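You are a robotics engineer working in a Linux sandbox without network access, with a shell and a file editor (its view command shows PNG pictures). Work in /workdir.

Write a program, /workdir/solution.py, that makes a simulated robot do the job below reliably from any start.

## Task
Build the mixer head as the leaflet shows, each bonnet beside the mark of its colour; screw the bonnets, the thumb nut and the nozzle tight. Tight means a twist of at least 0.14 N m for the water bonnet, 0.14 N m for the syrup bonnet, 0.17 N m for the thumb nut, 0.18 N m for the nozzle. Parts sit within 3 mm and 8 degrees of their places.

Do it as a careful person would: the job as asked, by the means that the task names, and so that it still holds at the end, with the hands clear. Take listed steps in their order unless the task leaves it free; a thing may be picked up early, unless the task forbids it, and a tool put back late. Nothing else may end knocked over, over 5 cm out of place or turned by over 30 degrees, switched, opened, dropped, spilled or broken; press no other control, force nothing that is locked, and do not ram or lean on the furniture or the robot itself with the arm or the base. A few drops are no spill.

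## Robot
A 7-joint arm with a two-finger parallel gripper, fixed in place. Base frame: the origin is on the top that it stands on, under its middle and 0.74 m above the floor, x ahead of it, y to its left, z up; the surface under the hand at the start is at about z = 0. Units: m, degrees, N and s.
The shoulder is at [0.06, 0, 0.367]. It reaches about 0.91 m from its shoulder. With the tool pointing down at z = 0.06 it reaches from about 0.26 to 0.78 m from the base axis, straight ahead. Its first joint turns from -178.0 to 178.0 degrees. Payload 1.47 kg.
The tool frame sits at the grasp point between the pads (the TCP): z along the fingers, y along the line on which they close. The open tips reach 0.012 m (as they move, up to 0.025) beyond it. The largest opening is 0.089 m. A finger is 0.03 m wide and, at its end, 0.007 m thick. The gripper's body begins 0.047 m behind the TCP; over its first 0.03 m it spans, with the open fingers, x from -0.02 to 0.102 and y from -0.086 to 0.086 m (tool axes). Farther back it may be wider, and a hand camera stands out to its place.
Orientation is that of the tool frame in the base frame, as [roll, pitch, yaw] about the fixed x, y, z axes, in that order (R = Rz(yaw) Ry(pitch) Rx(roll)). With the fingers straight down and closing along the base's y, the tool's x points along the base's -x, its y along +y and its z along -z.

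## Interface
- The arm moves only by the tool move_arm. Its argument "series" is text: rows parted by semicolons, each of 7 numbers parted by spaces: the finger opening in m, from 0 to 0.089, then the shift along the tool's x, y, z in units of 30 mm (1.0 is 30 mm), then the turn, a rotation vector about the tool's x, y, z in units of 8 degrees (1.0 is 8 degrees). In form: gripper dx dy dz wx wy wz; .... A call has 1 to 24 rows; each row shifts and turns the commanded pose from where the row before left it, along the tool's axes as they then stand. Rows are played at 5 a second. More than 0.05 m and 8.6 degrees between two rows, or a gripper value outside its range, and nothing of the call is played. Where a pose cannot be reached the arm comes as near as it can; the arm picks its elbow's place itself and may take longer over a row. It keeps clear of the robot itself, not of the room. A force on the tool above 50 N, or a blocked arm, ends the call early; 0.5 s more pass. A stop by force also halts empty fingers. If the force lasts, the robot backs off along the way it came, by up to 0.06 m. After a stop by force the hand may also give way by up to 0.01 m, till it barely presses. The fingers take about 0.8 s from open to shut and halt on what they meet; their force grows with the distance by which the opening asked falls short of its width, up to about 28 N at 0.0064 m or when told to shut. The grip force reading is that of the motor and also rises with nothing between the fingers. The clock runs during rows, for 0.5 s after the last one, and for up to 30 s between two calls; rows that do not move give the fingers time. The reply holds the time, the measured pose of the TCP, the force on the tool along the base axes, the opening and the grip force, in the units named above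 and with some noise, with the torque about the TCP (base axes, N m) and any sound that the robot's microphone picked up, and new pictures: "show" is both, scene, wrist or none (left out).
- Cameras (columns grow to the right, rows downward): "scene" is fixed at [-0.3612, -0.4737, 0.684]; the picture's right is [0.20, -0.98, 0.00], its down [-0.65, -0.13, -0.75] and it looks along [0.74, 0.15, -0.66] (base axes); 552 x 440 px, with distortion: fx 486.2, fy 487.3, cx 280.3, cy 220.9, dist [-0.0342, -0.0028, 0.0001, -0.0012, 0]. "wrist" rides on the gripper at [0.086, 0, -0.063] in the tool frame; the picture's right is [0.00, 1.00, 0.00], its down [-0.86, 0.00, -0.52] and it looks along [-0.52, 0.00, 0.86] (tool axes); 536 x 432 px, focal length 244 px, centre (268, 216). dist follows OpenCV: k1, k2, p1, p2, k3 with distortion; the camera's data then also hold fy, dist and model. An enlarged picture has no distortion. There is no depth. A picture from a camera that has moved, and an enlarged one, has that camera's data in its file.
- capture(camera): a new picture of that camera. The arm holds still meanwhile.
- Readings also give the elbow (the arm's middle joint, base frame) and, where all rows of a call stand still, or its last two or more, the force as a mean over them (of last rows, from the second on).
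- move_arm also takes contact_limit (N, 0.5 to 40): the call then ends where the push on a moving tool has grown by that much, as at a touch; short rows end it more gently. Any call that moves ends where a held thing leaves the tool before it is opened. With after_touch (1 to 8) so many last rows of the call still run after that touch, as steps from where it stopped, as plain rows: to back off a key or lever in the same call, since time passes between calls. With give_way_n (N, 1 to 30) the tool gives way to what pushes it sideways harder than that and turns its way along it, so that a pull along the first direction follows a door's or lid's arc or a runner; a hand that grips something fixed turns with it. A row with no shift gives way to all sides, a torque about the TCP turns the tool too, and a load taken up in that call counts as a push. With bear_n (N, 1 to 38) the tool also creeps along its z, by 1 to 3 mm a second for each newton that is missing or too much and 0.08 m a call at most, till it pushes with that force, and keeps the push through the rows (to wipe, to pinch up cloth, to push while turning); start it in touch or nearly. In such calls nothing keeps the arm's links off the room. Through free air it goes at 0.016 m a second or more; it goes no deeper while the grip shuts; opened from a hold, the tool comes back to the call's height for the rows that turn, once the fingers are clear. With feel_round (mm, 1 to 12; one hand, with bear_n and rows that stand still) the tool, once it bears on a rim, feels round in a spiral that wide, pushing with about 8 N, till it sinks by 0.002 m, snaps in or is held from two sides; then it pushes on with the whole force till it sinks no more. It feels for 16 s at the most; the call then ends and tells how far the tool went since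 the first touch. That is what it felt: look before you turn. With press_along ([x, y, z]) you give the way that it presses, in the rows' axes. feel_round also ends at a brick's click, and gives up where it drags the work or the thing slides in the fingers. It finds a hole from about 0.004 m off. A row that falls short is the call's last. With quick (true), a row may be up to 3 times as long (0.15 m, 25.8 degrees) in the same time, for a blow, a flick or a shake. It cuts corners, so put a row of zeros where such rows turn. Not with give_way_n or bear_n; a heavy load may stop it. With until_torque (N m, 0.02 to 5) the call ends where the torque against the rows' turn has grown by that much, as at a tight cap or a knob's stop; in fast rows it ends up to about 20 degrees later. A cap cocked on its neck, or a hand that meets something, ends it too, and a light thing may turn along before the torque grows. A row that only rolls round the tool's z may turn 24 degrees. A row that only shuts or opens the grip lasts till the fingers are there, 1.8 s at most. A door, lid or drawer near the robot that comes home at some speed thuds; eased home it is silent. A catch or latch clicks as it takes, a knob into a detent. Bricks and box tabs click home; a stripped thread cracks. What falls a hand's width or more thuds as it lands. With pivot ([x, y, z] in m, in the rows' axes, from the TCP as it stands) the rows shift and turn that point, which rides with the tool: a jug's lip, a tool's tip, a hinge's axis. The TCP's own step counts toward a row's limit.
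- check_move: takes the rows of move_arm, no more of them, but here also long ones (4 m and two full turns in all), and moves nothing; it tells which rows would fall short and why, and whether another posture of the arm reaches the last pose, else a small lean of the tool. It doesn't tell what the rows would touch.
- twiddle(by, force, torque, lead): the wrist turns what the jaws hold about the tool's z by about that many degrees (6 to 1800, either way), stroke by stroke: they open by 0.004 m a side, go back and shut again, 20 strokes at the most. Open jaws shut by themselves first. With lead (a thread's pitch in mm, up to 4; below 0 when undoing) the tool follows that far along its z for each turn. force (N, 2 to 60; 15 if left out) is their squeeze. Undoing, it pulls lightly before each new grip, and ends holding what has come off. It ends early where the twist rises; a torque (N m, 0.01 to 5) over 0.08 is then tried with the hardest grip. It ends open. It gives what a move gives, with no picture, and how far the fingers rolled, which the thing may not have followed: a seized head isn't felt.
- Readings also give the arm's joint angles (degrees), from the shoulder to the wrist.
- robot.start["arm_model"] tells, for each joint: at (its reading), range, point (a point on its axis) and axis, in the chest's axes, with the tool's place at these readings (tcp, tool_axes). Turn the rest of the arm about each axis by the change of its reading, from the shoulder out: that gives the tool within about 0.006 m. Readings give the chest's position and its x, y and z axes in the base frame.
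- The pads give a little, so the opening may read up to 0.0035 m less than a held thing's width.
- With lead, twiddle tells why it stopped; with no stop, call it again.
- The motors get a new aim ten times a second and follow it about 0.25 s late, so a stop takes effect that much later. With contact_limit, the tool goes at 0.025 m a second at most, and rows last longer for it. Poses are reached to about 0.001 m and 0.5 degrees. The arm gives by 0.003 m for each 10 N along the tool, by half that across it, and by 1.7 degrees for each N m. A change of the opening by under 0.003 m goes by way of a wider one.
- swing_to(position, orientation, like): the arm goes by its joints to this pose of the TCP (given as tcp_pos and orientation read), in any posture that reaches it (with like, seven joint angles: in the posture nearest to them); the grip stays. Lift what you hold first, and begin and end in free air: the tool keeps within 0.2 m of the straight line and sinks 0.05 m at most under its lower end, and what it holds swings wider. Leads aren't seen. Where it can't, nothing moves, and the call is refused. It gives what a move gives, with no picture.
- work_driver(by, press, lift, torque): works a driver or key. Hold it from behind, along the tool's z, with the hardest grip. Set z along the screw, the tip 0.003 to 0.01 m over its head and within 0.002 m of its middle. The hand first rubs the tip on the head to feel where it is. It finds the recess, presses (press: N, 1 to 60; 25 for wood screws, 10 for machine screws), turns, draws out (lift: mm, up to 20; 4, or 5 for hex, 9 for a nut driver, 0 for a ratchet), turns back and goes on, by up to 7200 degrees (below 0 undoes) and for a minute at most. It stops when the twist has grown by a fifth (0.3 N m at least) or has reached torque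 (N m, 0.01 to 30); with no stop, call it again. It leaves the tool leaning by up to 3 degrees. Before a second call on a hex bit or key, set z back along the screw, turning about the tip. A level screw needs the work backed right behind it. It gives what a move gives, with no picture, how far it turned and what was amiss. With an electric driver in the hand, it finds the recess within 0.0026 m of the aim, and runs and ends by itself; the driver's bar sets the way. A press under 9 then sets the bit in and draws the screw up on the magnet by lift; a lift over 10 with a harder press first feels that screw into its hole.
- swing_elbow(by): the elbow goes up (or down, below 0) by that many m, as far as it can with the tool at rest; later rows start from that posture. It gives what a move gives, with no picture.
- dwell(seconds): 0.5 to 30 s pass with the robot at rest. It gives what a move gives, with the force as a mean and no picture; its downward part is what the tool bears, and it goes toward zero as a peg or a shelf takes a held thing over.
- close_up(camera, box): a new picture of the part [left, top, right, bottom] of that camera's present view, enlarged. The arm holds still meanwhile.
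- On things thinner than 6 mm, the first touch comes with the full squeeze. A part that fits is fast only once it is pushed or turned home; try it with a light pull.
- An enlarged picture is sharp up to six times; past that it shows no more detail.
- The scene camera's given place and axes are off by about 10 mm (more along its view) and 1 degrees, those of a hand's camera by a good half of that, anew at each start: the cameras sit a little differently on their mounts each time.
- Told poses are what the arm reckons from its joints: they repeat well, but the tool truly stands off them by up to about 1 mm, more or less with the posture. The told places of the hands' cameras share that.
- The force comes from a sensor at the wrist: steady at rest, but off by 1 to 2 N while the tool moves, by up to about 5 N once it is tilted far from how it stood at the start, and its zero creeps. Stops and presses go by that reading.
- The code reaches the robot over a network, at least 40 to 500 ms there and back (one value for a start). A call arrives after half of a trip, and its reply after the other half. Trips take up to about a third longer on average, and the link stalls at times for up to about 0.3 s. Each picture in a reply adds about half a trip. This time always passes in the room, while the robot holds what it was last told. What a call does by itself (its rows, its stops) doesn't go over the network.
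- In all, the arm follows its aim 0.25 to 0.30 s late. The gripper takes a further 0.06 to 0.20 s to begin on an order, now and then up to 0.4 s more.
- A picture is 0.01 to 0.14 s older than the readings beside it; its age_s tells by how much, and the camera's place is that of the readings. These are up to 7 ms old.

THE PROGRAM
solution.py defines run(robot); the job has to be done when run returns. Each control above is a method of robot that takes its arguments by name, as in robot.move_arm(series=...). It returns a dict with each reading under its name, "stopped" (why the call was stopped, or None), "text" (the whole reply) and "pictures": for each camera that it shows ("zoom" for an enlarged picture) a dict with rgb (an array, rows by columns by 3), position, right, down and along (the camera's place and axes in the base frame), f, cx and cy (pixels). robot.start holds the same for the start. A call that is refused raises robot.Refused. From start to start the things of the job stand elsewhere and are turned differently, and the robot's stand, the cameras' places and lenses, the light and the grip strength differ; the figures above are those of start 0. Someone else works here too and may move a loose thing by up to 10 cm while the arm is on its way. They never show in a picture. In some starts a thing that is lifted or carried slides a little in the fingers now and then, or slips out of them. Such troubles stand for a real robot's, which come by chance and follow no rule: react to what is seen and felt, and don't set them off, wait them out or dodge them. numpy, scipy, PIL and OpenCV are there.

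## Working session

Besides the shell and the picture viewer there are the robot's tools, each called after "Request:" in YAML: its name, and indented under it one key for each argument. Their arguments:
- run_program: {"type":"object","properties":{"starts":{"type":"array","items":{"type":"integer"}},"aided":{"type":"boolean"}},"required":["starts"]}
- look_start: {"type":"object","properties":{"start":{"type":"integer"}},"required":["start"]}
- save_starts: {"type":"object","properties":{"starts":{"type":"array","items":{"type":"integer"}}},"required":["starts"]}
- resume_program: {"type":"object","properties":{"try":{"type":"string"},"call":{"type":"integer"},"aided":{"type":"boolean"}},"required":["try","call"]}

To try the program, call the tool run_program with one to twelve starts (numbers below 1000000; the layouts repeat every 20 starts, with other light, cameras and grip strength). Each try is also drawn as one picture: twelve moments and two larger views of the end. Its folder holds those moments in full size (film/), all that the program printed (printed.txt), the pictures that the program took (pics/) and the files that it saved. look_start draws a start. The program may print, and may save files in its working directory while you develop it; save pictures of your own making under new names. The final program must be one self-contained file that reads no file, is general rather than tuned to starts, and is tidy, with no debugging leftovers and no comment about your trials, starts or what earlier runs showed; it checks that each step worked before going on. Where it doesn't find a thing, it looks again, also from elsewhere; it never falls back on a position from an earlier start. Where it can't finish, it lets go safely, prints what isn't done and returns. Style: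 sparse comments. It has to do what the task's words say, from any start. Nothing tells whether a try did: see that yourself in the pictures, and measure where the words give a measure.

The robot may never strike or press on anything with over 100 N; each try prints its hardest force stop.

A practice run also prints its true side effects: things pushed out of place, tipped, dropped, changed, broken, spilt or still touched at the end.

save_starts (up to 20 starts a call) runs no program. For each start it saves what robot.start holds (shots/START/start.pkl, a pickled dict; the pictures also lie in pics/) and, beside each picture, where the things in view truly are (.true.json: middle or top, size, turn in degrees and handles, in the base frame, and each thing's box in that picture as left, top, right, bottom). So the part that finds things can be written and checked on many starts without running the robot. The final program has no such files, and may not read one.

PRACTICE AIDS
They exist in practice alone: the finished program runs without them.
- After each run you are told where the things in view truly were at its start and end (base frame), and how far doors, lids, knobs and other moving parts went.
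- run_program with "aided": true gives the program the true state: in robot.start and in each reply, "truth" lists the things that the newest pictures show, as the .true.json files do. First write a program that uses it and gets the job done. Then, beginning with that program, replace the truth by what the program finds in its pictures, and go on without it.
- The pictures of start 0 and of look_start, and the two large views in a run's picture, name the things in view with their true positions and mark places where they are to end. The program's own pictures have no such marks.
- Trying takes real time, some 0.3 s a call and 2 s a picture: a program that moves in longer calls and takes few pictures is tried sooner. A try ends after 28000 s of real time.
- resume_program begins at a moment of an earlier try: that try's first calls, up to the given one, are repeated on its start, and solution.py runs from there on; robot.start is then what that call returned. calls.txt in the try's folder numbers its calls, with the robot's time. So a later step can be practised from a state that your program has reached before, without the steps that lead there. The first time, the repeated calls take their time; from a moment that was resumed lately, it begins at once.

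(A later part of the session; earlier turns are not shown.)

```bash
cd /workdir && cat src/c_view.py src/h_cell.py
```

```text
# ---------------------------------------------------------------- pictures and edge fitting

def camera_pose(picture):
    axes = np.array([picture["right"], picture["down"], picture["along"]]).T
    return frame(Rotation.from_matrix(axes).as_matrix(), picture["position"])


def nudge(change):
    return frame(turn(change[3:]), change[:3])


class Lens:
    """A pinhole camera at a pose."""

    def __init__(self, pose, f, middle, size):
        self.pose, self.f, self.middle, self.size = pose, f, np.array(middle, float), np.array(size)

    @property
    def eye(self):
        return self.pose[:3, 3]

    def project(self, points):
        p = (points - self.eye) @ self.pose[:3, :3]
        return self.middle + self.f * p[..., :2] / np.maximum(p[..., 2:], 1e-3)

    def normals(self, points, tangents):
        pixels = self.project(points)
        along = unit(self.project(points + 1e-5 * tangents) - pixels)
        return pixels, along[:, ::-1] * [1, -1]

    def inside(self, pixels, border=3):
        return ((pixels >= border) & (pixels < self.size - border)).all(-1)

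    def onto(self, pixels, height):
        """Where the pixels' rays meet a level plane."""
        rays = (pixels - self.middle) / self.f @ self.pose[:3, :2].T + self.pose[:3, 2]
        return self.eye + rays * (height - self.eye[2]) / np.minimum(rays[..., 2:], -1e-3)

    def pixel(self, point):
        """The size of a pixel at a point."""
        return ((point - self.eye) @ self.pose[:3, 2]) / self.f


def sample(image, pixels):
    uv = np.asarray(pixels, np.float32).reshape(-1, 2)
    padded = np.zeros((-(-len(uv) // 1024) * 1024, 2), np.float32)
    padded[:len(uv)] = uv
    values = cv2.remap(image, padded.reshape(-1, 1024, 2), None, cv2.INTER_LINEAR, borderMode=cv2.BORDER_REPLICATE)
    return values.reshape(len(padded), -1)[:len(uv)].reshape(np.shape(pixels)[:-1] + image.shape[2:])


class View(Lens):
    def __init__(self, picture, mount=np.eye(4), hand=()):
        self.rgb, self.told, self.hand = picture["rgb"], camera_pose(picture), hand
        super().__init__(self.told @ mount, picture["f"], (picture["cx"], picture["cy"]), self.rgb.shape[1::-1])
        self.image = cv2.GaussianBlur(self.rgb.astype(np.float32), (0, 0), 0.8)

    def contrast(self, pixels, normals, reach):
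        """The colour step at each half pixel across the expected edges."""
        offsets = span(-reach - 1, reach + 1, 0.5)
        across = pixels[:, None] + offsets[:, None] * normals[:, None]
        colours = np.mean([sample(self.image, across + side * normals[:, None, ::-1] * [1, -1])
                           for side in (-1.5, 0, 1.5)], 0)
        return offsets[1:-1], np.linalg.norm(colours[:, 2:] - colours[:, :-2], axis=2)

    def edges(self, points, tangents, reach):
        """The nearest clear edge for each outline point: its pixel, its normal and a weight."""
        pixels, normals = self.normals(points, tangents)
        offsets, step = self.contrast(pixels, normals, reach)
        peak = (step[:, 1:-1] >= step[:, 2:]) & (step[:, 1:-1] > step[:, :-2])
        merit = peak * np.sqrt(step[:, 1:-1]) * np.exp(-0.5 * (offsets[1:-1] / (0.6 * reach)) ** 2)
        i, j = np.arange(len(step)), merit.argmax(1) + 1
        before, top, after = step[i, j - 1], step[i, j], step[i, j + 1]
        offset = offsets[j] + 0.25 * np.clip((before - after) / (before - 2 * top + after - 1e-9), -1, 1)
        weight = np.clip((top - 2) / 8, 0, 1) * self.inside(pixels) * peak.any(1)
        return pixels + offset[:, None] * normals, normals, weight


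def ring(x, y, z, radius, count=32):
    """Points and tangents round a level circle."""
    a = (np.arange(count) + 0.5) * 2 * np.pi / count
    return np.stack([x + radius * np.cos(a), y + radius * np.sin(a), z + 0 * a, -np.sin(a), np.cos(a), 0 * a], 1)


def stroke(a, b, step):
    a, b = np.array(a, float), np.array(b, float)
    count = int(np.linalg.norm(b - a) / step) + 1
    points = a + (np.arange(count)[:, None] + 0.7) / (count + 0.4) * (b - a)
    return np.hstack([points, np.tile(unit(b - a), (count, 1))])


def rectangle(x, y, z, half_x, half_y, step, corner=0):
    sides = [((x - half_x + corner, y + s * half_y, z), (x + half_x - corner, y + s * half_y, z)) for s in (-1, 1)]
    sides += [((x + s * half_x, y - half_y + corner, z), (x + s * half_x, y + half_y - corner, z)) for s in (-1, 1)]
    return np.vstack([stroke(a, b, step) for a, b in sides])


def in_metres(*curves):
    return np.vstack(curves) * [MM, MM, MM, 1, 1, 1]


def placed(T, curve):
    return apply(T, curve[:, :3]), curve[:, 3:] @ T[:3, :3].T


def hidden(points, eye, solids):
    """Which points lie behind one of the solids."""
    covered = np.zeros(len(points), bool)
    rays, far = unit(eye - points), np.linalg.norm(eye - points, axis=1)
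    for solid in solids:
        radius = np.linalg.norm(solid.half)
        mid = ((solid.pose[:3, 3] - points) * rays).sum(1)
        near = np.linalg.norm(points + mid[:, None] * rays - solid.pose[:3, 3], axis=1) < radius
        near = np.flatnonzero(near & (mid > -radius) & ~covered)
        if len(near):
            depth = np.clip(mid[near, None] + radius * np.linspace(-1, 1, 25), 2 * MM, far[near, None])
            covered[near] = solid.distance(points[near, None] + depth[..., None] * rays[near, None]).min(1) < -0.4 * MM
    return covered


def solve(residuals, x, scale, rounds=3):
    """Robust Gauss-Newton; residuals(x) gives the measured terms and the prior terms."""
    measured, prior = residuals(x)
    base = np.r_[measured, prior]
    J = np.array([(np.concatenate(residuals(x + d)) - base) / 1e-6 for d in np.eye(len(x)) * 1e-6]).T
    step = np.zeros(len(x))
    for _ in range(rounds):
        weight = np.r_[1 / (1 + ((base + J @ step)[:len(measured)] / scale) ** 2), np.ones(len(prior))]
        step = -np.linalg.solve(J.T @ (J * weight[:, None]), J.T @ (base * weight))
    return x + step


# ---------------------------------------------------------------- moving about and looking

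OVERHEAD = 0.085


class Cell:
    """The arm, its hand camera and what is known of the bench."""

    def __init__(self, robot):
        self.robot, self.arm = robot, Arm(robot)
        picture = robot.start["pictures"]["wrist"]
        self.native = Lens(inverse(self.arm.pose) @ camera_pose(picture), picture["f"],
                           (picture["cx"], picture["cy"]), picture["rgb"].shape[1::-1])
        self.mount, self.body, self.furniture, self.things, self.held = np.eye(4), None, [], [], None

    @property
    def seat(self):
        return self.native.pose @ self.mount

    def solids(self, but=()):
        loose = [solid for thing in self.things if thing is not self.held and thing not in but for solid in thing.solids()]
        return STAND + self.furniture + loose

    def balls(self):
        """The hand as it is now, with what it holds."""
        return np.vstack([hand_balls(self.arm.opening)] + [thing.balls(thing.in_hand) for thing in [self.held] if thing])

    def room(self, poses, balls, but=(), joints=None, limit=0.03):
        """How far the hand and the arm stay from everything at each pose."""
        points, solids = apply(poses, balls[:, :3]), self.solids(but)
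        least = np.minimum(clearance(points, balls[:, 3], solids, limit), (points[..., 2] - balls[:, 3]).min(1))
        if joints is not None:
            points = arm_balls(joints)
            least = np.minimum(least, np.minimum(clearance(points, 0.055, solids, limit), points[..., 2].min(1) - 0.055))
        return least

    def raised(self, pose, height):
        """A pose at that height or above it with a free straight way to the given one, or None."""
        if pose[2, 3] > height - 0.01:
            return pose
        inward = unit((SHOULDER - pose[:3, 3]) * [1, 1, 0])
        for aside in (0, 0.03, -0.04, 0.07, -0.1):
            way = UP * (height - pose[2, 3]) + inward * aside
            poses = np.array([moved(pose, step * way) for step in np.linspace(0, 1, 25)])
            joints, reached = posture(poses)
            room = self.room(poses, self.balls(), joints=joints)
            if room.min() >= min(room[0] - MM, 0.015) and (reached.all() or not reached[0] and aside == 0):
                return poses[-1]
        return None

    def can_swing(self, finish):
        start = self.arm.joints
        joints = np.linspace(start, finish, int(np.abs(finish - start).max() / 2) + 3)
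        poses = forward(joints)[0]
        room = self.room(poses, self.balls(), joints=joints)
        need = [room[end] - MM + 0.15 * np.linalg.norm(poses[:, :3, 3] - poses[end, :3, 3], axis=1) for end in (0, -1)]
        balls = self.balls()
        high = (apply(poses, balls[:, :3])[..., 2] - balls[:, 3]).min() > OVERHEAD
        return high and (room >= np.minimum(np.minimum(*need), 0.018)).all()

    def travel(self, goal):
        """Goes straight up as far as needed, swings over and comes straight down."""
        for height in (0, 0.14, 0.18, 0.23, 0.3, 0.4):
            above = self.raised(goal, height)
            for lift in (0, height):
                start = self.raised(self.arm.aim, lift)
                if start is not None and start is not self.arm.aim:
                    self.heed(self.arm.line(start))
                for end in (goal, above):
                    if end is not None and self.can_swing(posture(end)[0][0]):
                        self.heed(self.arm.swing(end, posture(end)[0][0]))
                        if end is not goal:
                            self.descend(goal)
                        return
        raise Trouble("no clear way")

    def descend(self, goal):
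        """Comes straight down, feeling its way where loose things could stand."""
        balls = self.balls()
        low = OVERHEAD - (apply(goal, balls[:, :3])[:, 2] - balls[:, 3]).min()
        way = self.arm.aim[:3, 3] - goal[:3, 3]
        if way[2] > low + 0.005:
            self.heed(self.arm.line(moved(goal, way * max(low, 0) / way[2]), step=0.02))
        if low > 0:
            self.heed(self.arm.line(goal, step=0.005, contact_limit=8))

    def heed(self, stopped):
        if stopped:
            raise Trouble(f"the arm was stopped: {stopped}")

    def sight(self, target, distance, slant=0, toward=None, roll=None, thing=None):
        """A free pose whose camera looks at the target, about slant degrees off the vertical."""
        yaw, pitch, side, scale = grid(span(0, 340, 20), (-30, -15, 0, 15, 27, 42, 57), (-25, 0, 25), (1, 1.25)).T
        R = about("z", yaw) @ DOWN @ about("y", pitch) @ about("x", side)
        look = R @ self.seat[:3, :3] @ unit(np.array([0, -0.08, 1]))
        poses = frame(R, target - look * (distance * scale)[:, None] - R @ self.seat[:3, 3])
        joints, reached = posture(poses)
        cost = ((angle(look, -UP) - slant) / 15) ** 2 + 6 * (scale - 1) + (joints[:, 4] / 70) ** 2
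        cost += np.abs((joints - self.arm.joints) * [1.5, 1.5, 0, 1, 1, 1, 0.8]).max(1) / 60
        balls = self.balls()
        reached &= (apply(poses, balls[:, :3])[..., 2] - balls[:, 3]).min(1) > OVERHEAD + 0.01
        if toward is not None:
            cost += (angle(-look * [1, 1, 0], toward) / 40) ** 2
        if roll is not None:
            cost += ((joints[:, 6] - roll) / 20) ** 2 + (side / 20) ** 2
        order = np.flatnonzero(reached)[np.argsort(cost[reached])]
        best = np.inf, None
        for i in order[:150]:
            if cost[i] < best[0] and self.room(poses[i:i + 1], balls, joints=joints[i:i + 1])[0] > 0.02:
                if thing:
                    eye = (poses[i] @ self.seat)[:3, 3]
                    cost[i] += 25 * hidden(apply(thing.pose, thing.kind.flesh), eye, self.solids([thing])).mean()
                best = min(best, (cost[i], i))
        if best[1] is None:
            raise Trouble("no place to look from")
        return poses[best[1]]

    def shoot(self, points, least=0.0):
        """An enlarged picture that holds the points."""
        lens = self.native
        pixels = Lens(self.arm.pose @ self.seat, lens.f, lens.middle, lens.size).project(points)
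        low, high = pixels.min(0), pixels.max(0)
        half = lens.size / 2 * np.clip(max(((high - low) / lens.size).max(), least), 1 / 6, 0.95)
        middle = np.clip((low + high) / 2, half, lens.size - half)
        box = np.clip(np.r_[middle - half, middle + half], 0, np.tile(lens.size, 2))
        try:
            picture = self.robot.close_up(camera="wrist", box=box.tolist())["pictures"]["zoom"]
        except self.robot.Refused as refusal:
            raise Trouble(f"no picture: {refusal}")
        tool = camera_pose(picture) @ inverse(lens.pose)
        view = View(picture, self.mount, finger_solids(tool, self.arm.opening))
        view.tool = tool
        return view

    def around(self, point, radius):
        """Corners of a square that faces the camera."""
        axes = (self.arm.pose @ self.seat)[:3, :2]
        return point + grid((-radius, radius), (-0.8 * radius, 0.8 * radius)) @ axes.T


def leaflet_zone(body):
    """Where the leaflet may stand, till it has been seen."""
    return [block(body, (-360, 360), (170 + 0.4 * z, 600), (z, z + 55)) for z in range(0, 270, 55)]


def wall(body):
    """The wall behind the leaflet and the robot."""
    return block(body, (-1500, 1500), (max(430, inverse(body)[1, 3] / MM + 150), 1500), (0, 1500))
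```

```bash
cd /workdir && cat src/d_body.py src/e_shapes.py
```

```text
# ---------------------------------------------------------------- the valve body (mm; x toward SYRUP, y toward the posts)

DECK, SOCKET_TOP, BOSS_TOP, POST_TOP, STUD_TOP = 40.0, 50.0, 52.0, 80.0, 90.0
LABEL = (66.0, 15.75, 19.95, 11.9)
SOCKET, BOSS, POST = (66.0, -20.0), (0.0, -24.0), (24.0, 40.0)
BODY_EDGES = in_metres(*[rectangle(s * LABEL[0], LABEL[1], DECK + 0.45, *LABEL[2:], 2.7) for s in (-1, 1)],
                       *[ring(s * SOCKET[0], SOCKET[1], SOCKET_TOP - 0.1, 9.5) for s in (-1, 1)],
                       ring(*BOSS, BOSS_TOP - 0.2, 7.9), ring(*BOSS, BOSS_TOP - 0.2, 20.75))
LABEL_MIDDLES = np.array([[-LABEL[0], LABEL[1], DECK], [LABEL[0], LABEL[1], DECK]]) * MM


def body_solids(T):
    return [block(T, (-92, 92), (-60, 60), (0, DECK)), block(T, (-103, 103), (-70, 70), (0, 6)),
            block(T, (-127, 127), (-13, 13), (0, 9)), drum(T, *BOSS, 21, DECK, BOSS_TOP),
            drum(T, 0, POST[1], 3, DECK, STUD_TOP),
            *[drum(T, s * SOCKET[0], SOCKET[1], 12.5, DECK, SOCKET_TOP) for s in (-1, 1)],
            *[drum(T, s * POST[0], POST[1], 5, DECK, POST_TOP) for s in (-1, 1)]]


def blobs(mask, least):
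    count, _, stats, middles = cv2.connectedComponentsWithStats(mask.astype(np.uint8))
    keep = np.flatnonzero(stats[:, 4] >= least)
    return middles[keep[keep > 0]], stats[keep[keep > 0]]


def find_labels(view):
    """The pixels of the blue and the red label with a plain deck round them, and the body's pose; or None."""
    r, g, b = np.moveaxis(view.image + 4, -1, 0)
    size = max(3, int(view.f / 120) | 1)
    found = [], []
    for strength in (1.0, 1.25, 1.6):
        masks = (b > 1.08 * strength * r) & (b > g), (r > 1.4 * strength * g) & (b > 0.7 * g)
        for spots, mask in zip(found, masks):
            middles, stats = blobs(cv2.morphologyEx(mask.astype(np.uint8), cv2.MORPH_CLOSE, np.ones((size, size))), 20)
            corners = [view.onto(middles + step, DECK * MM) for step in ((0, 0), (1, 0), (0, 1))]
            area = stats[:, 4] * np.abs(cross(corners[1] - corners[0], corners[2] - corners[0])[:, 2])
            misfit = np.abs(np.log(area / (4 * LABEL[2] * LABEL[3] * MM * MM) + 1e-9))
            spots += [spot for spot in zip(middles, corners[0], misfit) if spot[2] < 0.7]
    plain = np.vstack([grid(span(-80, 80, 13), [-52], [DECK]), grid([-35, 35], span(-38, 12, 8), [DECK]),
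                       grid([-78, -57, 57, 78], [40, 50], [DECK])]) * MM
    best, choice = 0.5, None
    for blue_pixel, blue, blue_misfit in found[0]:
        for red_pixel, red, red_misfit in found[1]:
            if abs(np.linalg.norm(red - blue) / MM - 2 * LABEL[0]) < 12:
                T = flat(*(red + blue)[:2] / 2, heading(red - blue)) @ flat(0, -LABEL[1] * MM)
                colours = sample(view.image, view.project(apply(T, plain))) + 4
                usual = np.median(colours, 0)
                merit = np.mean(np.abs(np.log(colours / usual)).max(1) < 0.15) * (usual[0] > usual[2] > 50)
                merit -= 0.2 * (blue_misfit + red_misfit)
                if merit > best:
                    best, choice = merit, (np.array([blue_pixel, red_pixel]), T)
    return choice


def fit_mount(views, labels, body):
    """The hand camera's true seat and the body's pose, from views of the body from several sides."""
    def settle(x):
        for view in views:
            view.pose = view.told @ nudge(x[:6])
        return body @ flat(x[6], x[7], np.degrees(x[8]))

    def prior(x):
        return np.r_[x[:3] / 0.005, x[3:6] / 0.01]

    def by_labels(x):
        T = settle(x)
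        return np.concatenate([(v.project(apply(T, LABEL_MIDDLES)) - u).ravel() for v, u in zip(views, labels)]), prior(x)

    def by_edges(x):
        points = apply(settle(x), BODY_EDGES[:, :3])
        return np.concatenate([((v.project(points) - u) * n).sum(1) * w for v, (u, n, w) in zip(views, seen)]), prior(x)

    x = np.zeros(9)
    for scale in (50, 5, 2):
        x = solve(by_labels, x, scale)
    for reach in (6, 4, 3, 2):
        T = settle(x)
        seen = [view.edges(*placed(T, BODY_EDGES), reach) for view in views]
        x = solve(by_edges, x, 0.2 * reach)
    misses = np.abs(by_edges(x)[0])
    return nudge(x[:6]), settle(x), np.median(misses[misses > 0])


# ---------------------------------------------------------------- the parts' shapes

BOARD, RAIL = 12.0, 20.0


class Shape:
    """What is common to the parts; a part's frame has its origin at the foot and z up as it is to be fitted."""

    marks = np.zeros((0, 6))

    def seen(self, points, eye):
        rays = unit(eye - points)
        steps = np.r_[0.3 * MM, 0.8 * MM, np.arange(1.5 * MM, np.hypot(self.height, 2 * self.radius), 2 * MM)]
        return ~self.contains(points[:, None] + steps[:, None] * rays[:, None]).any(1)

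    def outline(self, pose, eye, step, marked=False):
        """Points and tangents, in the part's frame, of the edges that show from the eye; step is their spacing."""
        eye = apply(inverse(pose), eye)
        curves = np.vstack([self.curves(eye, step), self.marks if marked else Shape.marks])
        return curves[self.seen(curves[:, :3], eye)]

    @property
    def middle(self):
        return UP * self.height / 2


class Round(Shape):
    """A turned part, from its outer and inner profile as heights and radii in mm; marks are lines on its surface."""

    def __init__(self, outer, inner=(), marks=()):
        self.marks = in_metres(Shape.marks, *marks)
        self.outer, self.inner = np.array(outer) * MM, np.array(inner).reshape(-1, 2) * MM
        self.height, self.radius = self.outer[-1, 0], self.outer[:, 1].max()
        self.spins = span(0, 345, 15)
        self.hull = np.vstack([ring(0, 0, z, r, 12)[:, :3] for z, r in self.outer[np.diff(self.outer[:, 1], prepend=0) >= 0]])
        self.rings, self.drums = [], []
        for (z0, r0), (z1, r1) in zip(outer, outer[1:]):
            if z1 - z0 > 2:
                merged = self.drums and abs(self.drums[-1][0] - r0) < 1.5
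                radius, low, _ = self.drums.pop() if merged else (0, max(0, z0 - 1.2), 0)
                self.drums.append((max(radius, r0, r1), low, min(outer[-1][0], z1 + (2 if z1 + 2 >= outer[-1][0] else 0.6))))
        for profile in (self.outer, self.inner):
            if len(profile):
                slopes = heading(np.vstack([[0, 1], np.abs(np.diff(profile, axis=0)), [0, 1]]))
                self.rings += [corner for corner, bend in zip(profile, np.diff(slopes)) if abs(bend) > 20]

    def solids(self, pose):
        return [drum(pose, 0, 0, *sizes) for sizes in self.drums]

    def contains(self, p):
        z, r = p[..., 2], np.hypot(p[..., 0], p[..., 1])
        bore = np.interp(z, *self.inner.T, left=-1, right=-1) if len(self.inner) else -1
        return (z > 2e-5) & (z < self.height - 2e-5) & (r < np.interp(z, *self.outer.T) - 5e-5) & (r > bore + 5e-5)

    def curves(self, eye, step):
        curves = [ring(0, 0, z, r, int(2 * np.pi * r / step) + 4) for z, r in self.rings]
        for (z0, r0), (z1, r1) in zip(self.outer, self.outer[1:]):
            if z1 - z0 > 2 * MM:
                lean = (r0 + (r1 - r0) * (eye[2] - z0) / (z1 - z0)) / max(np.hypot(*eye[:2]), 1e-6)
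                for side in (-1, 1) if abs(lean) < 1 else ():
                    way = about("z", heading(eye) + side * np.degrees(np.arccos(lean)))[:, 0]
                    curves.append(stroke(way * r0 + UP * z0, way * r1 + UP * z1, step))
        return np.vstack(curves)


class Plate(Shape):
    """A flat bar with holes along its x."""

    def __init__(self, half_x, half_y, thickness, holes):
        self.half, self.holes = np.array([half_x, half_y]) * MM, np.array(holes) * MM
        self.height, self.radius = thickness * MM, np.linalg.norm(self.half)
        self.spins = np.array([0.0, 180.0])
        self.hull = grid(np.linspace(-half_x, half_x, 7), (-half_y, half_y), (0, thickness)) * MM

    def solids(self, pose):
        return [Solid(pose @ frame(p=self.middle), (*self.half, self.height / 2))]

    def contains(self, p):
        inside = (np.abs(p[..., :2]) < self.half - 5e-5).all(-1) & (p[..., 2] > 2e-5) & (p[..., 2] < self.height - 2e-5)
        for x, r in self.holes:
            inside &= np.hypot(p[..., 0] - x, p[..., 1]) > r + 5e-5
        return inside

    def curves(self, eye, step):
        curves = []
        for z in (0, self.height):
            curves += [ring(x, 0, z, r, int(2 * np.pi * r / step) + 4) for x, r in self.holes]
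            curves.append(rectangle(0, 0, z, *self.half, step, 4 * MM))
        return np.vstack(curves)


class Valve(Shape):
    """The body's deck with its labels, sockets, boss and posts."""

    height, radius = 2 * DECK * MM, 15 * MM

    def __init__(self):
        socket = Round([(0, 12.5), (9.4, 12.5), (10, 11.9)], [(0, 9.4), (9.4, 9.4), (10, 10)])
        boss = Round([(0, 21), (11.4, 21), (12, 20.4)], [(0, 7.7), (11.4, 7.7), (12, 8.3)])
        post = Round([(0, 4.9), (38.5, 4.9), (40, 3.4)])
        self.pieces = [(boss, BOSS), (Round([(0, 2.95), (49, 2.95), (50, 2)]), (0, POST[1]))]
        self.pieces += [(piece, (s * x, y)) for s in (-1, 1) for piece, (x, y) in ((socket, SOCKET), (post, POST))]

    def outline(self, pose, eye, step):
        curves = [in_metres(rectangle(s * LABEL[0], LABEL[1], DECK + 0.45, *LABEL[2:], step / MM)) for s in (-1, 1)]
        for piece, place in self.pieces:
            shift = np.array([*place, DECK]) * MM
            curve = piece.outline(pose @ frame(p=shift), eye, step)
            curves.append(curve[curve[:, 2] > MM] + np.r_[shift, 0, 0, 0])
        return np.vstack(curves)


class Board(Shape):
    """A parts board with its holes and rails, in mm."""

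    height, radius = BOARD * MM, 30 * MM

    def __init__(self, half_x, half_y, holes, rails=()):
        self.half, self.holes, self.rails = (half_x, half_y), holes, rails

    def solids(self, pose):
        pieces = [(0, 0, *self.half, BOARD)] + [(*rail, RAIL) for rail in self.rails]
        return [block(pose, (x - a, x + a), (y - b, y + b), (0, top)) for x, y, a, b, top in pieces]

    def outline(self, pose, eye, step):
        return in_metres(rectangle(0, 0, BOARD - 0.3, *self.half, step / MM, 8),
                         *[ring(x, y, BOARD, r, int(6 * r * MM / step) + 4) for x, y, r in self.holes],
                         *[rectangle(x, y, RAIL - 0.3, a, b, step / MM) for x, y, a, b in self.rails])


class Leaflet(Shape):
    """The leaflet on its stand, from the middle of its lower edge."""

    height, radius, half, slope = 0.0, 60 * MM, (210, 0), 0.62

    def solids(self, pose):
        return [block(pose, (-220, 220), (self.slope * z - 8, 200), (z, z + 20)) for z in range(0, 280, 20)]

    def outline(self, pose, eye, step):
        return in_metres(stroke((-210, 0, 1), (210, 0, 1), step / MM),
                         *[stroke((x, 0, 1), (x, 40 * self.slope, 41), step / MM) for x in (-210, 210)])


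def showing(shape, pose, view, solids, step):
    """The part's outline as far as nothing hides it in the view."""
    curve = shape.outline(pose, view.eye, step)
    points = apply(pose, curve[:, :3])
    return curve[view.inside(view.project(points)) & ~hidden(points, view.eye, [*solids, *view.hand])]


def fit_pose(shape, pose, views, solids, axes, slack, reaches=(1.6, 1.0, 0.6, 0.35)):
    """Moves a part's pose onto the edges in the views; slack is its freedom along and about the axes (mm, degrees)."""
    pivot = frame(axes, apply(pose, shape.middle))
    slack = np.r_[np.array(slack[:3]) * MM, np.radians(slack[3:])]

    def posed(x):
        return pivot @ nudge(x) @ inverse(pivot) @ pose

    def residuals(x):
        T = posed(x)
        return np.concatenate([((view.project(apply(T, points)) - pixels) * normals).sum(1) * weights
                               for view, points, pixels, normals, weights in seen]), x / slack

    x = np.zeros(6)
    for reach in reaches:
        T, seen = posed(x), []
        for view in views:
            pixel = view.pixel(pivot[:3, 3])
            curve = showing(shape, T, view, solids, max(3 * pixel, shape.radius / 10))
            if len(curve) and pixel > 0:
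                width = max(1.5, round(2 * reach * MM / pixel) / 2)
                pixels, normals, weights = view.edges(*placed(T, curve), width)
                seen.append((view, curve[:, :3], pixels, normals, weights / width))
        if seen:
            x = solve(residuals, x, 0.25)
    return posed(x)
```

```bash
cd /workdir && cat src/f_parts.py src/g_find.py
```

```text
# ---------------------------------------------------------------- the parts and their seats

class Kind:
    """A sort of part: its shape, the heights between which it is gripped and its width there (mm),
    the tilts at which it can rest, and its colour as log ratios of red and of blue to green."""

    def __init__(self, name, shape, band, width, tilts, colour=(0, 0), count=1, two_way=False):
        self.name, self.shape, self.width, self.tilts = name, shape, width * MM, tilts
        self.colour, self.count, self.two_way = np.array(colour), count, two_way
        self.size = np.linalg.norm(shape.hull - shape.middle, axis=1).max()
        if isinstance(shape, Plate):
            self.band, self.enough = grid(span(-34, 34, 2), [0], np.linspace(*band, 9)) * MM, 0.35
        else:
            self.band, self.enough = grid([0], [0], np.linspace(*band, 21)) * MM, min(1.0, 20 / (band[1] - band[0]))
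        across = np.linspace(-shape.radius, shape.radius, 21)
        flesh = grid(across, across, np.linspace(0.05, 0.95, 7) * shape.height)
        flesh = flesh[shape.contains(flesh)]
        self.flesh = flesh[np.random.default_rng(0).permutation(len(flesh))[:40]]

    def rests(self):
        """The ways in which the part can be turned when at rest."""
        turns = []
        for tilt in self.tilts:
            headings = span(0, 170 if self.two_way else 350, 10) if tilt % 180 or isinstance(self.shape, Plate) else [0]
            turns += [about("z", way) @ about("y", tilt) for way in headings]
        return turns

    def depth(self, R):
        """How far the middle is above the lowest point."""
        return -((self.shape.hull - self.shape.middle) @ R[2]).min()


VALVE, LEAFLET = Valve(), Leaflet()
BLACK_BOARD = Board(100, 100, [(x, y, r) for x, r in ((-60, 9.8), (0, 6.3), (60, 8.3)) for y in (0, -50)])
GREY_BOARD = Board(110, 100, [(0, 55, 8.3)], [(-68, -55, 6, 33)] + [(x, -62, 4, 16) for x in (15, 45, 75)])
CAP = Round([(0, 15.9), (0.6, 16.5), (55.5, 16.5), (57, 15)], [(0, 13.65), (0.6, 13.05), (52, 13.05)],
            [ring(0, 0, 30.5, 16.5, 20)] + [stroke((x, y, 33), (x, y, 52), 6) for x, y in ring(0, 0, 0, 16.5, 12)[:, :2]])
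SLEEVE = Kind("sleeve", Round([(0, 8.4), (0.6, 9), (33.4, 9), (34, 8.4)], [(0, 6.7), (0.6, 6.1), (33.4, 6.1), (34, 6.7)]),
              (0, 34), 18, (0, 90), (0.02, -0.04), 2, True)
PISTON = Kind("piston", Round([(0, 4.35), (1.2, 5.55), (26, 5.55), (26, 7.5), (26.5, 8), (34.9, 8), (35.4, 7.5), (35.4, 3.6),
                               (42.2, 3.6), (43.4, 2.4)]), (26, 35.4), 16, (0, 85), (0.44, 0.1), 2)
SPRING = Kind("spring", Round([(0, 7), (20, 7)], [(0, 5.5), (20, 5.5)], [ring(0, 0, z, 7, 16) for z in span(2.5, 17.5, 2.5)]),
              (0, 20), 14, (0, 90), count=2, two_way=True)
WATER = Kind("water bonnet", CAP, (0, 56), 33, (0, 90, 180), (-0.45, 0.52))
SYRUP = Kind("syrup bonnet", CAP, (0, 56), 33, (0, 90, 180), (1.14, 0.08))
COIL = Kind("coil", Round([(0, 15.35), (0.6, 15.95), (3.4, 15.95), (3.4, 15.45), (26.6, 15.45), (26.6, 15.95), (29.4, 15.95),
                           (30, 15.35)], [(0, 6.1), (0.6, 5.5), (29.4, 5.5), (30, 6.1)]), (0, 30), 32, (0, 90), (0.5, -0.35), 2, True)
YOKE = Kind("yoke", Plate(39.9, 11.85, 4, [(-24, 5.85), (0, 3.85), (24, 5.85)]), (0, 4), 24, (0,), two_way=True)
NUT = Kind("thumb nut", Round([(0, 7.1), (0.6, 7.7), (5, 7.7), (5, 11.9), (5.6, 12.5), (15.4, 12.5), (16, 11.9)],
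                              [(0, 3.9), (0.6, 3.3), (15.4, 3.3), (16, 3.9)]), (5, 16), 24.5, (0, 90, 180), (0.25, -0.99))
SEAL = Kind("seal", Round([(0, 26.4), (0.6, 27), (4.4, 27), (5, 26.4)], [(0, 22), (5, 22)]), (0, 5), 54, (0,), (0.77, -0.41),
            two_way=True)
DIFFUSER = Kind("diffuser", Round([(0, 6.3), (1, 7.3), (11, 7.3), (11, 16), (12, 17), (19.8, 17), (20.8, 16), (20.8, 7),
                                   (40, 7), (42, 5.1)]), (22, 40), 14, (0, 45, 90, 116))
NOZZLE = Kind("nozzle", Round([(0, 26.1), (16, 26.1), (17.8, 24.85), (39.5, 24.85), (68.1, 21), (70, 19.2)],
                              [(0, 22), (40, 22), (67.9, 17), (70, 19.2)]), (18, 42), 52, (0, 90, 180), (0.05, -0.09))
PLAIN = (YOKE, NOZZLE, SLEEVE, SPRING)
KINDS = (WATER, SYRUP, SEAL, NUT, PISTON, COIL, DIFFUSER) + PLAIN


class Thread:
    """The twist that makes it tight (N m); the foot's height where it starts, its pitch, and the finger tips' height above the foot (mm)."""

    def __init__(self, torque, start, pitch, tips):
        self.torque, self.start, self.pitch, self.tips = torque, start, pitch, tips


class Seat:
    """Where a part goes: the height of its foot when home and when it first meets something, and how far it may drop (mm)."""

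    def __init__(self, kind, place, home, entry, drop=0.0, thread=None):
        self.kind, self.place, self.home, self.entry, self.drop, self.thread = kind, place, home, entry, drop, thread
        self.rest = thread.start if thread else home
        self.thing, self.body, self.done = None, None, False

    def pose(self, height):
        return self.body @ frame(p=np.array([*self.place, height]) * MM)


def seats():
    """The steps of the leaflet, in their order."""
    sockets = [(s * SOCKET[0], SOCKET[1]) for s in (-1, 1)]
    stud = (0, POST[1])
    return [*[Seat(SLEEVE, place, 28, SOCKET_TOP) for place in sockets],
            *[Seat(PISTON, place, 36, 62, drop=2) for place in sockets],
            *[Seat(SPRING, place, 71.3, 79.4) for place in sockets],
            *[Seat(kind, place, DECK, 91.4, thread=Thread(0.14, 45.2, 2, 30)) for kind, place in zip((WATER, SYRUP), sockets)],
            *[Seat(COIL, (s * POST[0], POST[1]), DECK, POST_TOP) for s in (-1, 1)],
            Seat(YOKE, stud, 70, STUD_TOP, drop=2),
            Seat(NUT, stud, 74, STUD_TOP, thread=Thread(0.17, 81.1, 1.25, 8.5)),
            Seat(SEAL, BOSS, DECK, BOSS_TOP, drop=1.5),
            Seat(DIFFUSER, BOSS, DECK, BOSS_TOP),
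            Seat(NOZZLE, BOSS, 45, 83, thread=Thread(0.18, 49, 2, 24))]


class Thing:
    def __init__(self, kind, pose, sure=False):
        self.kind, self.pose, self.sure = kind, pose, sure
        self.in_hand, self.fitted, self.failures = None, False, 0

    @property
    def middle(self):
        return apply(self.pose, self.kind.shape.middle)

    def solids(self):
        return self.kind.shape.solids(self.pose)

    def balls(self, pose):
        points = apply(pose, self.kind.shape.hull)
        return np.c_[points, np.zeros(len(points))]


def turned_over(shape, pose):
    return pose @ frame(about("x", 180), UP * shape.height)


def levelled(shape, pose):
    """The same pose of a round part, spun so that its y is level."""
    if isinstance(shape, Plate):
        return pose
    axis = pose[:3, 2]
    return frame(about("z", heading(axis)) @ about("y", angle(axis, UP)), pose[:3, 3])


# ---------------------------------------------------------------- finding things in pictures

GRAIN, FINE = 0.0007, 0.00035


def blur(image, sigma):
    if sigma < 6:
        return cv2.GaussianBlur(image, (0, 0), sigma)
    small = cv2.resize(image, None, fx=0.25, fy=0.25, interpolation=cv2.INTER_AREA)
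    return cv2.resize(cv2.GaussianBlur(small, (0, 0), sigma / 4), image.shape[1::-1])


def edge_flow(logs):
    """Edges as vectors at twice their angle, of about unit length where they are clear."""
    gx, gy = (cv2.Sobel(logs, -1, 1 - i, i) / 8 for i in (0, 1))
    xx, xy, yy = (gx * gx).sum(2), (gx * gy).sum(2), (gy * gy).sum(2)
    return np.dstack([xx - yy, 2 * xy]) / (xx + yy + max(0.022 ** 2, 6 * np.median(xx + yy)))[..., None]


def doubled(normals):
    return np.stack([normals[:, 0] ** 2 - normals[:, 1] ** 2, 2 * normals[:, 0] * normals[:, 1]], 1)


class Cues(Lens):
    """A view at a set grain, as maps of its edges and of where each sort of part may be; the screen may hide some of it."""

    def __init__(self, view, point, grain=GRAIN, screen=()):
        size = np.round(view.size * min(1, view.pixel(point) / grain)).astype(int)
        scale = size[0] / view.size[0]
        super().__init__(view.pose, view.f * scale, (view.middle + 0.5) * size / view.size - 0.5, size)
        rgb = blur(cv2.resize(view.rgb.astype(np.float32), size.tolist(), interpolation=cv2.INTER_AREA), 0.7)
        self.view, self.grain, self.screen, self.maps, logs = view, grain, screen, {}, np.log(rgb + 8)
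        self.flow = edge_flow(np.log(rgb + 20))
        self.busy, self.open = np.linalg.norm(self.flow, axis=2), np.pad(np.ones(size[::-1] - 4, np.uint8), 2)
        self.chroma = logs[..., ::2] - logs[..., 1:2] - np.float32([0.025, -0.065])
        self.dark = np.clip((np.percentile(logs[..., 1], 85) - logs.max(2) - 0.6) / 0.4, 0, 1)
        self.mask(view.hand)

    def tint(self, kind):
        strength = np.linalg.norm(kind.colour)
        way = kind.colour / strength if strength > 0.2 else np.array([0, 1])
        off = (self.chroma - kind.colour) @ np.array([way / max(0.33 * strength, 0.16), way[::-1] * [1, -1] / (0.1 + 0.07 * strength)]).T
        like = np.exp(-0.5 * (off ** 2).sum(2))
        if kind is COIL:
            return np.maximum(like, self.dark * np.exp(-0.5 * (self.chroma ** 2).sum(2) / 0.2 ** 2))
        if kind is SPRING:
            return like * blur(self.busy, 1.2 * GRAIN / self.grain)
        return like * (self.dark if kind is DIFFUSER else 1 - 0.7 * self.dark if kind in (SLEEVE, YOKE) else 1)

    def paint(self, corners, value):
        pixels = np.clip(self.project(corners), -9999, 9999)
        cv2.fillConvexPoly(self.open, cv2.convexHull(np.round(pixels).astype(np.int32)), value)
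        self.maps = {}

    def mask(self, solids):
        """Takes known things out of the picture; the plain top of a wide, low one stays in."""
        for solid in sorted(solids, key=lambda solid: solid.top):
            corners = solid.corners(1.5 * MM)
            if ((corners - self.eye) @ self.pose[:3, 2]).min() > 0:
                self.paint(corners, 0)
                if solid.top < 0.045 and solid.half[:2].min() > 0.05 and solid.half[0] < 0.12:
                    self.paint(apply(solid.pose, grid((-1, 1), (-1, 1), [1]) * (solid.half - [0.005, 0.005, 0])), 1)

    def layers(self, kind):
        if kind not in self.maps:
            self.maps[kind] = np.dstack([blur(self.flow, 0.6), self.tint(kind), self.open]).astype(np.float32) * self.open[..., None]
        return self.maps[kind]

    def promise(self, kind):
        """A map that is high at the middle of such a part."""
        layers, size = self.layers(kind), np.clip(kind.shape.radius * 0.7, 0.006, 0.018) / GRAIN
        strength = np.linalg.norm(layers[..., :2], axis=2)
        flow, tint = blur(layers[..., :2] * strength[..., None], size), blur(layers[..., 2], 0.7 * size)
        lumps = blur(strength ** 2, size) - np.linalg.norm(flow, axis=2)
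        return lumps * tint * (1 if kind in PLAIN else np.maximum(tint - blur(tint, 2 * size), 0.05 * tint))

    def match(self, kind, R, middles):
        """For a part turned by R with its middle at each of the points, which are near one another: means of the
        edges along its outline and of its colour inside and outside, each with the share of it that is in view."""
        shape, centre = kind.shape, middles.mean(0)
        pose, layers = frame(R, centre - R @ shape.middle), self.layers(kind)
        points, tangents = placed(pose, shape.outline(pose, self.eye, max(shape.radius, shape.height / 2) / 5, True))
        pixels, normals = self.normals(points, tangents)
        border = cv2.convexHull(self.project(apply(pose, shape.hull)).astype(np.float32))[:, 0]
        border += 4 * GRAIN / self.grain * unit(border - border.mean(0))
        flesh = apply(pose, kind.flesh)
        groups = pixels, self.project(flesh), border
        group = np.repeat(np.arange(3), [len(members) for members in groups])
        share = np.eye(3)[group] / np.bincount(group, minlength=3).clip(1)
        share[:-len(border)] *= ~hidden(np.vstack([points, flesh]), self.eye, self.screen)[:, None]
        weights = np.zeros((len(group), 4, 2, 3), np.float32)
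        weights[:len(pixels), :2, 0, 0] = doubled(normals) * share[:len(pixels), :1]
        weights[:, 2, 0, 1:], weights[:, 3, 1] = share[:, 1:], share
        spots, shifts = (np.float32(p).view(np.complex64) for p in (np.vstack(groups), self.project(middles) - self.project(centre)))
        values = cv2.remap(layers, (spots.T + shifts)[..., None].view(np.float32), None, cv2.INTER_LINEAR)
        return (values.reshape(len(middles), -1) @ weights.reshape(-1, 6)).T.reshape(2, 3, -1)


def merit(kind, R, middles, cues):
    sums, shares = np.sum([cue.match(kind, R, middles) for cue in cues], 0)
    edges, inside, outside = (sums + [[0], [0], [0.15]]) / (shares + 0.15)
    if kind is SPRING:
        return 0.6 * edges + 0.6 * (inside - outside)
    return edges * np.minimum(inside + 0.4, 1) + (0.3 * (inside - outside) if kind not in PLAIN else 0)


def watchers(cues, point, radius, solids, least=0.5):
    """The views that show the place best."""
    box = point + grid((-radius, 0, radius), (-radius, 0, radius), [0])
    shares = np.array([cue.inside(cue.project(box)).mean() for cue in cues])
    for i in np.flatnonzero(shares > 0.5):
        shares[i] -= hidden(box, cues[i].eye, [*solids, *cues[i].view.hand]).mean()
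    return [cues[i] for i in np.argsort(-shares, kind="stable")[:3] if shares[i] > max(least, shares.max() - 0.25)]


def best_pose(kind, cues, options):
    """The best merit and pose among options, each a turn with points for the part's middle."""
    best = -np.inf, None
    for R, middles in options:
        merits = merit(kind, R, middles, cues)
        if merits.max() > best[0]:
            best = merits.max(), frame(R, middles[merits.argmax()] - R @ kind.shape.middle)
    return best


def climb(kind, cues, pose, axes, shifts, spins, scales=(1, 1, 0.5, 0.25)):
    """Searches round a pose in ever finer steps, by up to so many mm along and degrees about the axes."""
    for scale in scales:
        steps = grid(*[np.linspace(-d, d, 2 * int(np.ceil(d / 2)) + 1) * scale * MM for d in shifts])
        turns = turn(np.radians(grid(*[np.linspace(-w, w, 2 * int(np.ceil(w / 6)) + 1) * scale for w in spins])) @ axes.T)
        middles = apply(pose, kind.shape.middle) + steps @ axes.T
        score, pose = best_pose(kind, cues, [(R @ pose[:3, :3], middles) for R in turns])
    return score, pose


def top_view(cues, body, height, xs, ys):
    """Edge flow and darkness of a level plane, on a grid in the body's frame."""
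    fine = [span(axis[0] - MM, axis[-1] + MM, MM) for axis in (ys, xs)]
    points = apply(body, grid(*fine, [height])[:, [1, 0, 2]]).reshape(len(fine[0]), len(fine[1]), 3)
    total, weight = 0, 0.3
    for cue in cues:
        pixels = cue.project(points)
        flow = edge_flow(sample(np.log(cue.view.image + 20), cue.view.project(points)))
        shown = cue.inside(pixels)[..., None].astype(np.float32)
        total, weight = total + shown * np.dstack([flow, sample(cue.dark, pixels)]), weight + shown
    return blur(cv2.resize((total / weight).astype(np.float32), (len(xs), len(ys)), interpolation=cv2.INTER_AREA), 0.7)


def find_flat(shape, cues, body, ys, yaws, darkness):
    """The pose of a board or of the leaflet, by its outline and by how much its darkness counts."""
    step = 3 * MM
    n = int(np.hypot(*shape.half) * MM / step) + 4
    xs, ys = np.arange(-0.45 - n * step, 0.45 + n * step, step), np.arange(ys[0] - n * step, ys[1] + n * step, step)
    plane = top_view(cues, body, shape.height, xs, ys)
    curve = shape.outline(np.eye(4), UP, step)
    curve = curve[curve[:, 2] < shape.height + 2 * MM]
    face = grid(*[np.linspace(-0.8, 0.8, 9) * half * MM for half in shape.half], [0])
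    best = -np.inf, None
    for yaw in yaws:
        points, tangents = placed(flat(0, 0, yaw), curve)
        stencil = np.zeros((2 * n + 1, 2 * n + 1, 3), np.float32)
        column, row = np.round(points[:, :2] / step).astype(int).T + n
        stencil[row, column, :2] = -doubled(tangents) / len(curve)
        column, row = np.round(apply(flat(0, 0, yaw), face)[:, :2] / step).astype(int).T + n
        stencil[row, column, 2] = darkness / len(face)
        _, score, _, (column, row) = cv2.minMaxLoc(cv2.matchTemplate(plane, stencil, cv2.TM_CCORR))
        if score > best[0]:
            best = score, body @ flat(xs[column + n], ys[row + n], yaw)
    views = [cue.view for cue in cues]
    return best[0], fit_pose(shape, best[1], views, body_solids(body), np.eye(3), (9, 9, 0.01, 0.01, 0.01, 3), (6, 4, 2.5, 1.5))
```

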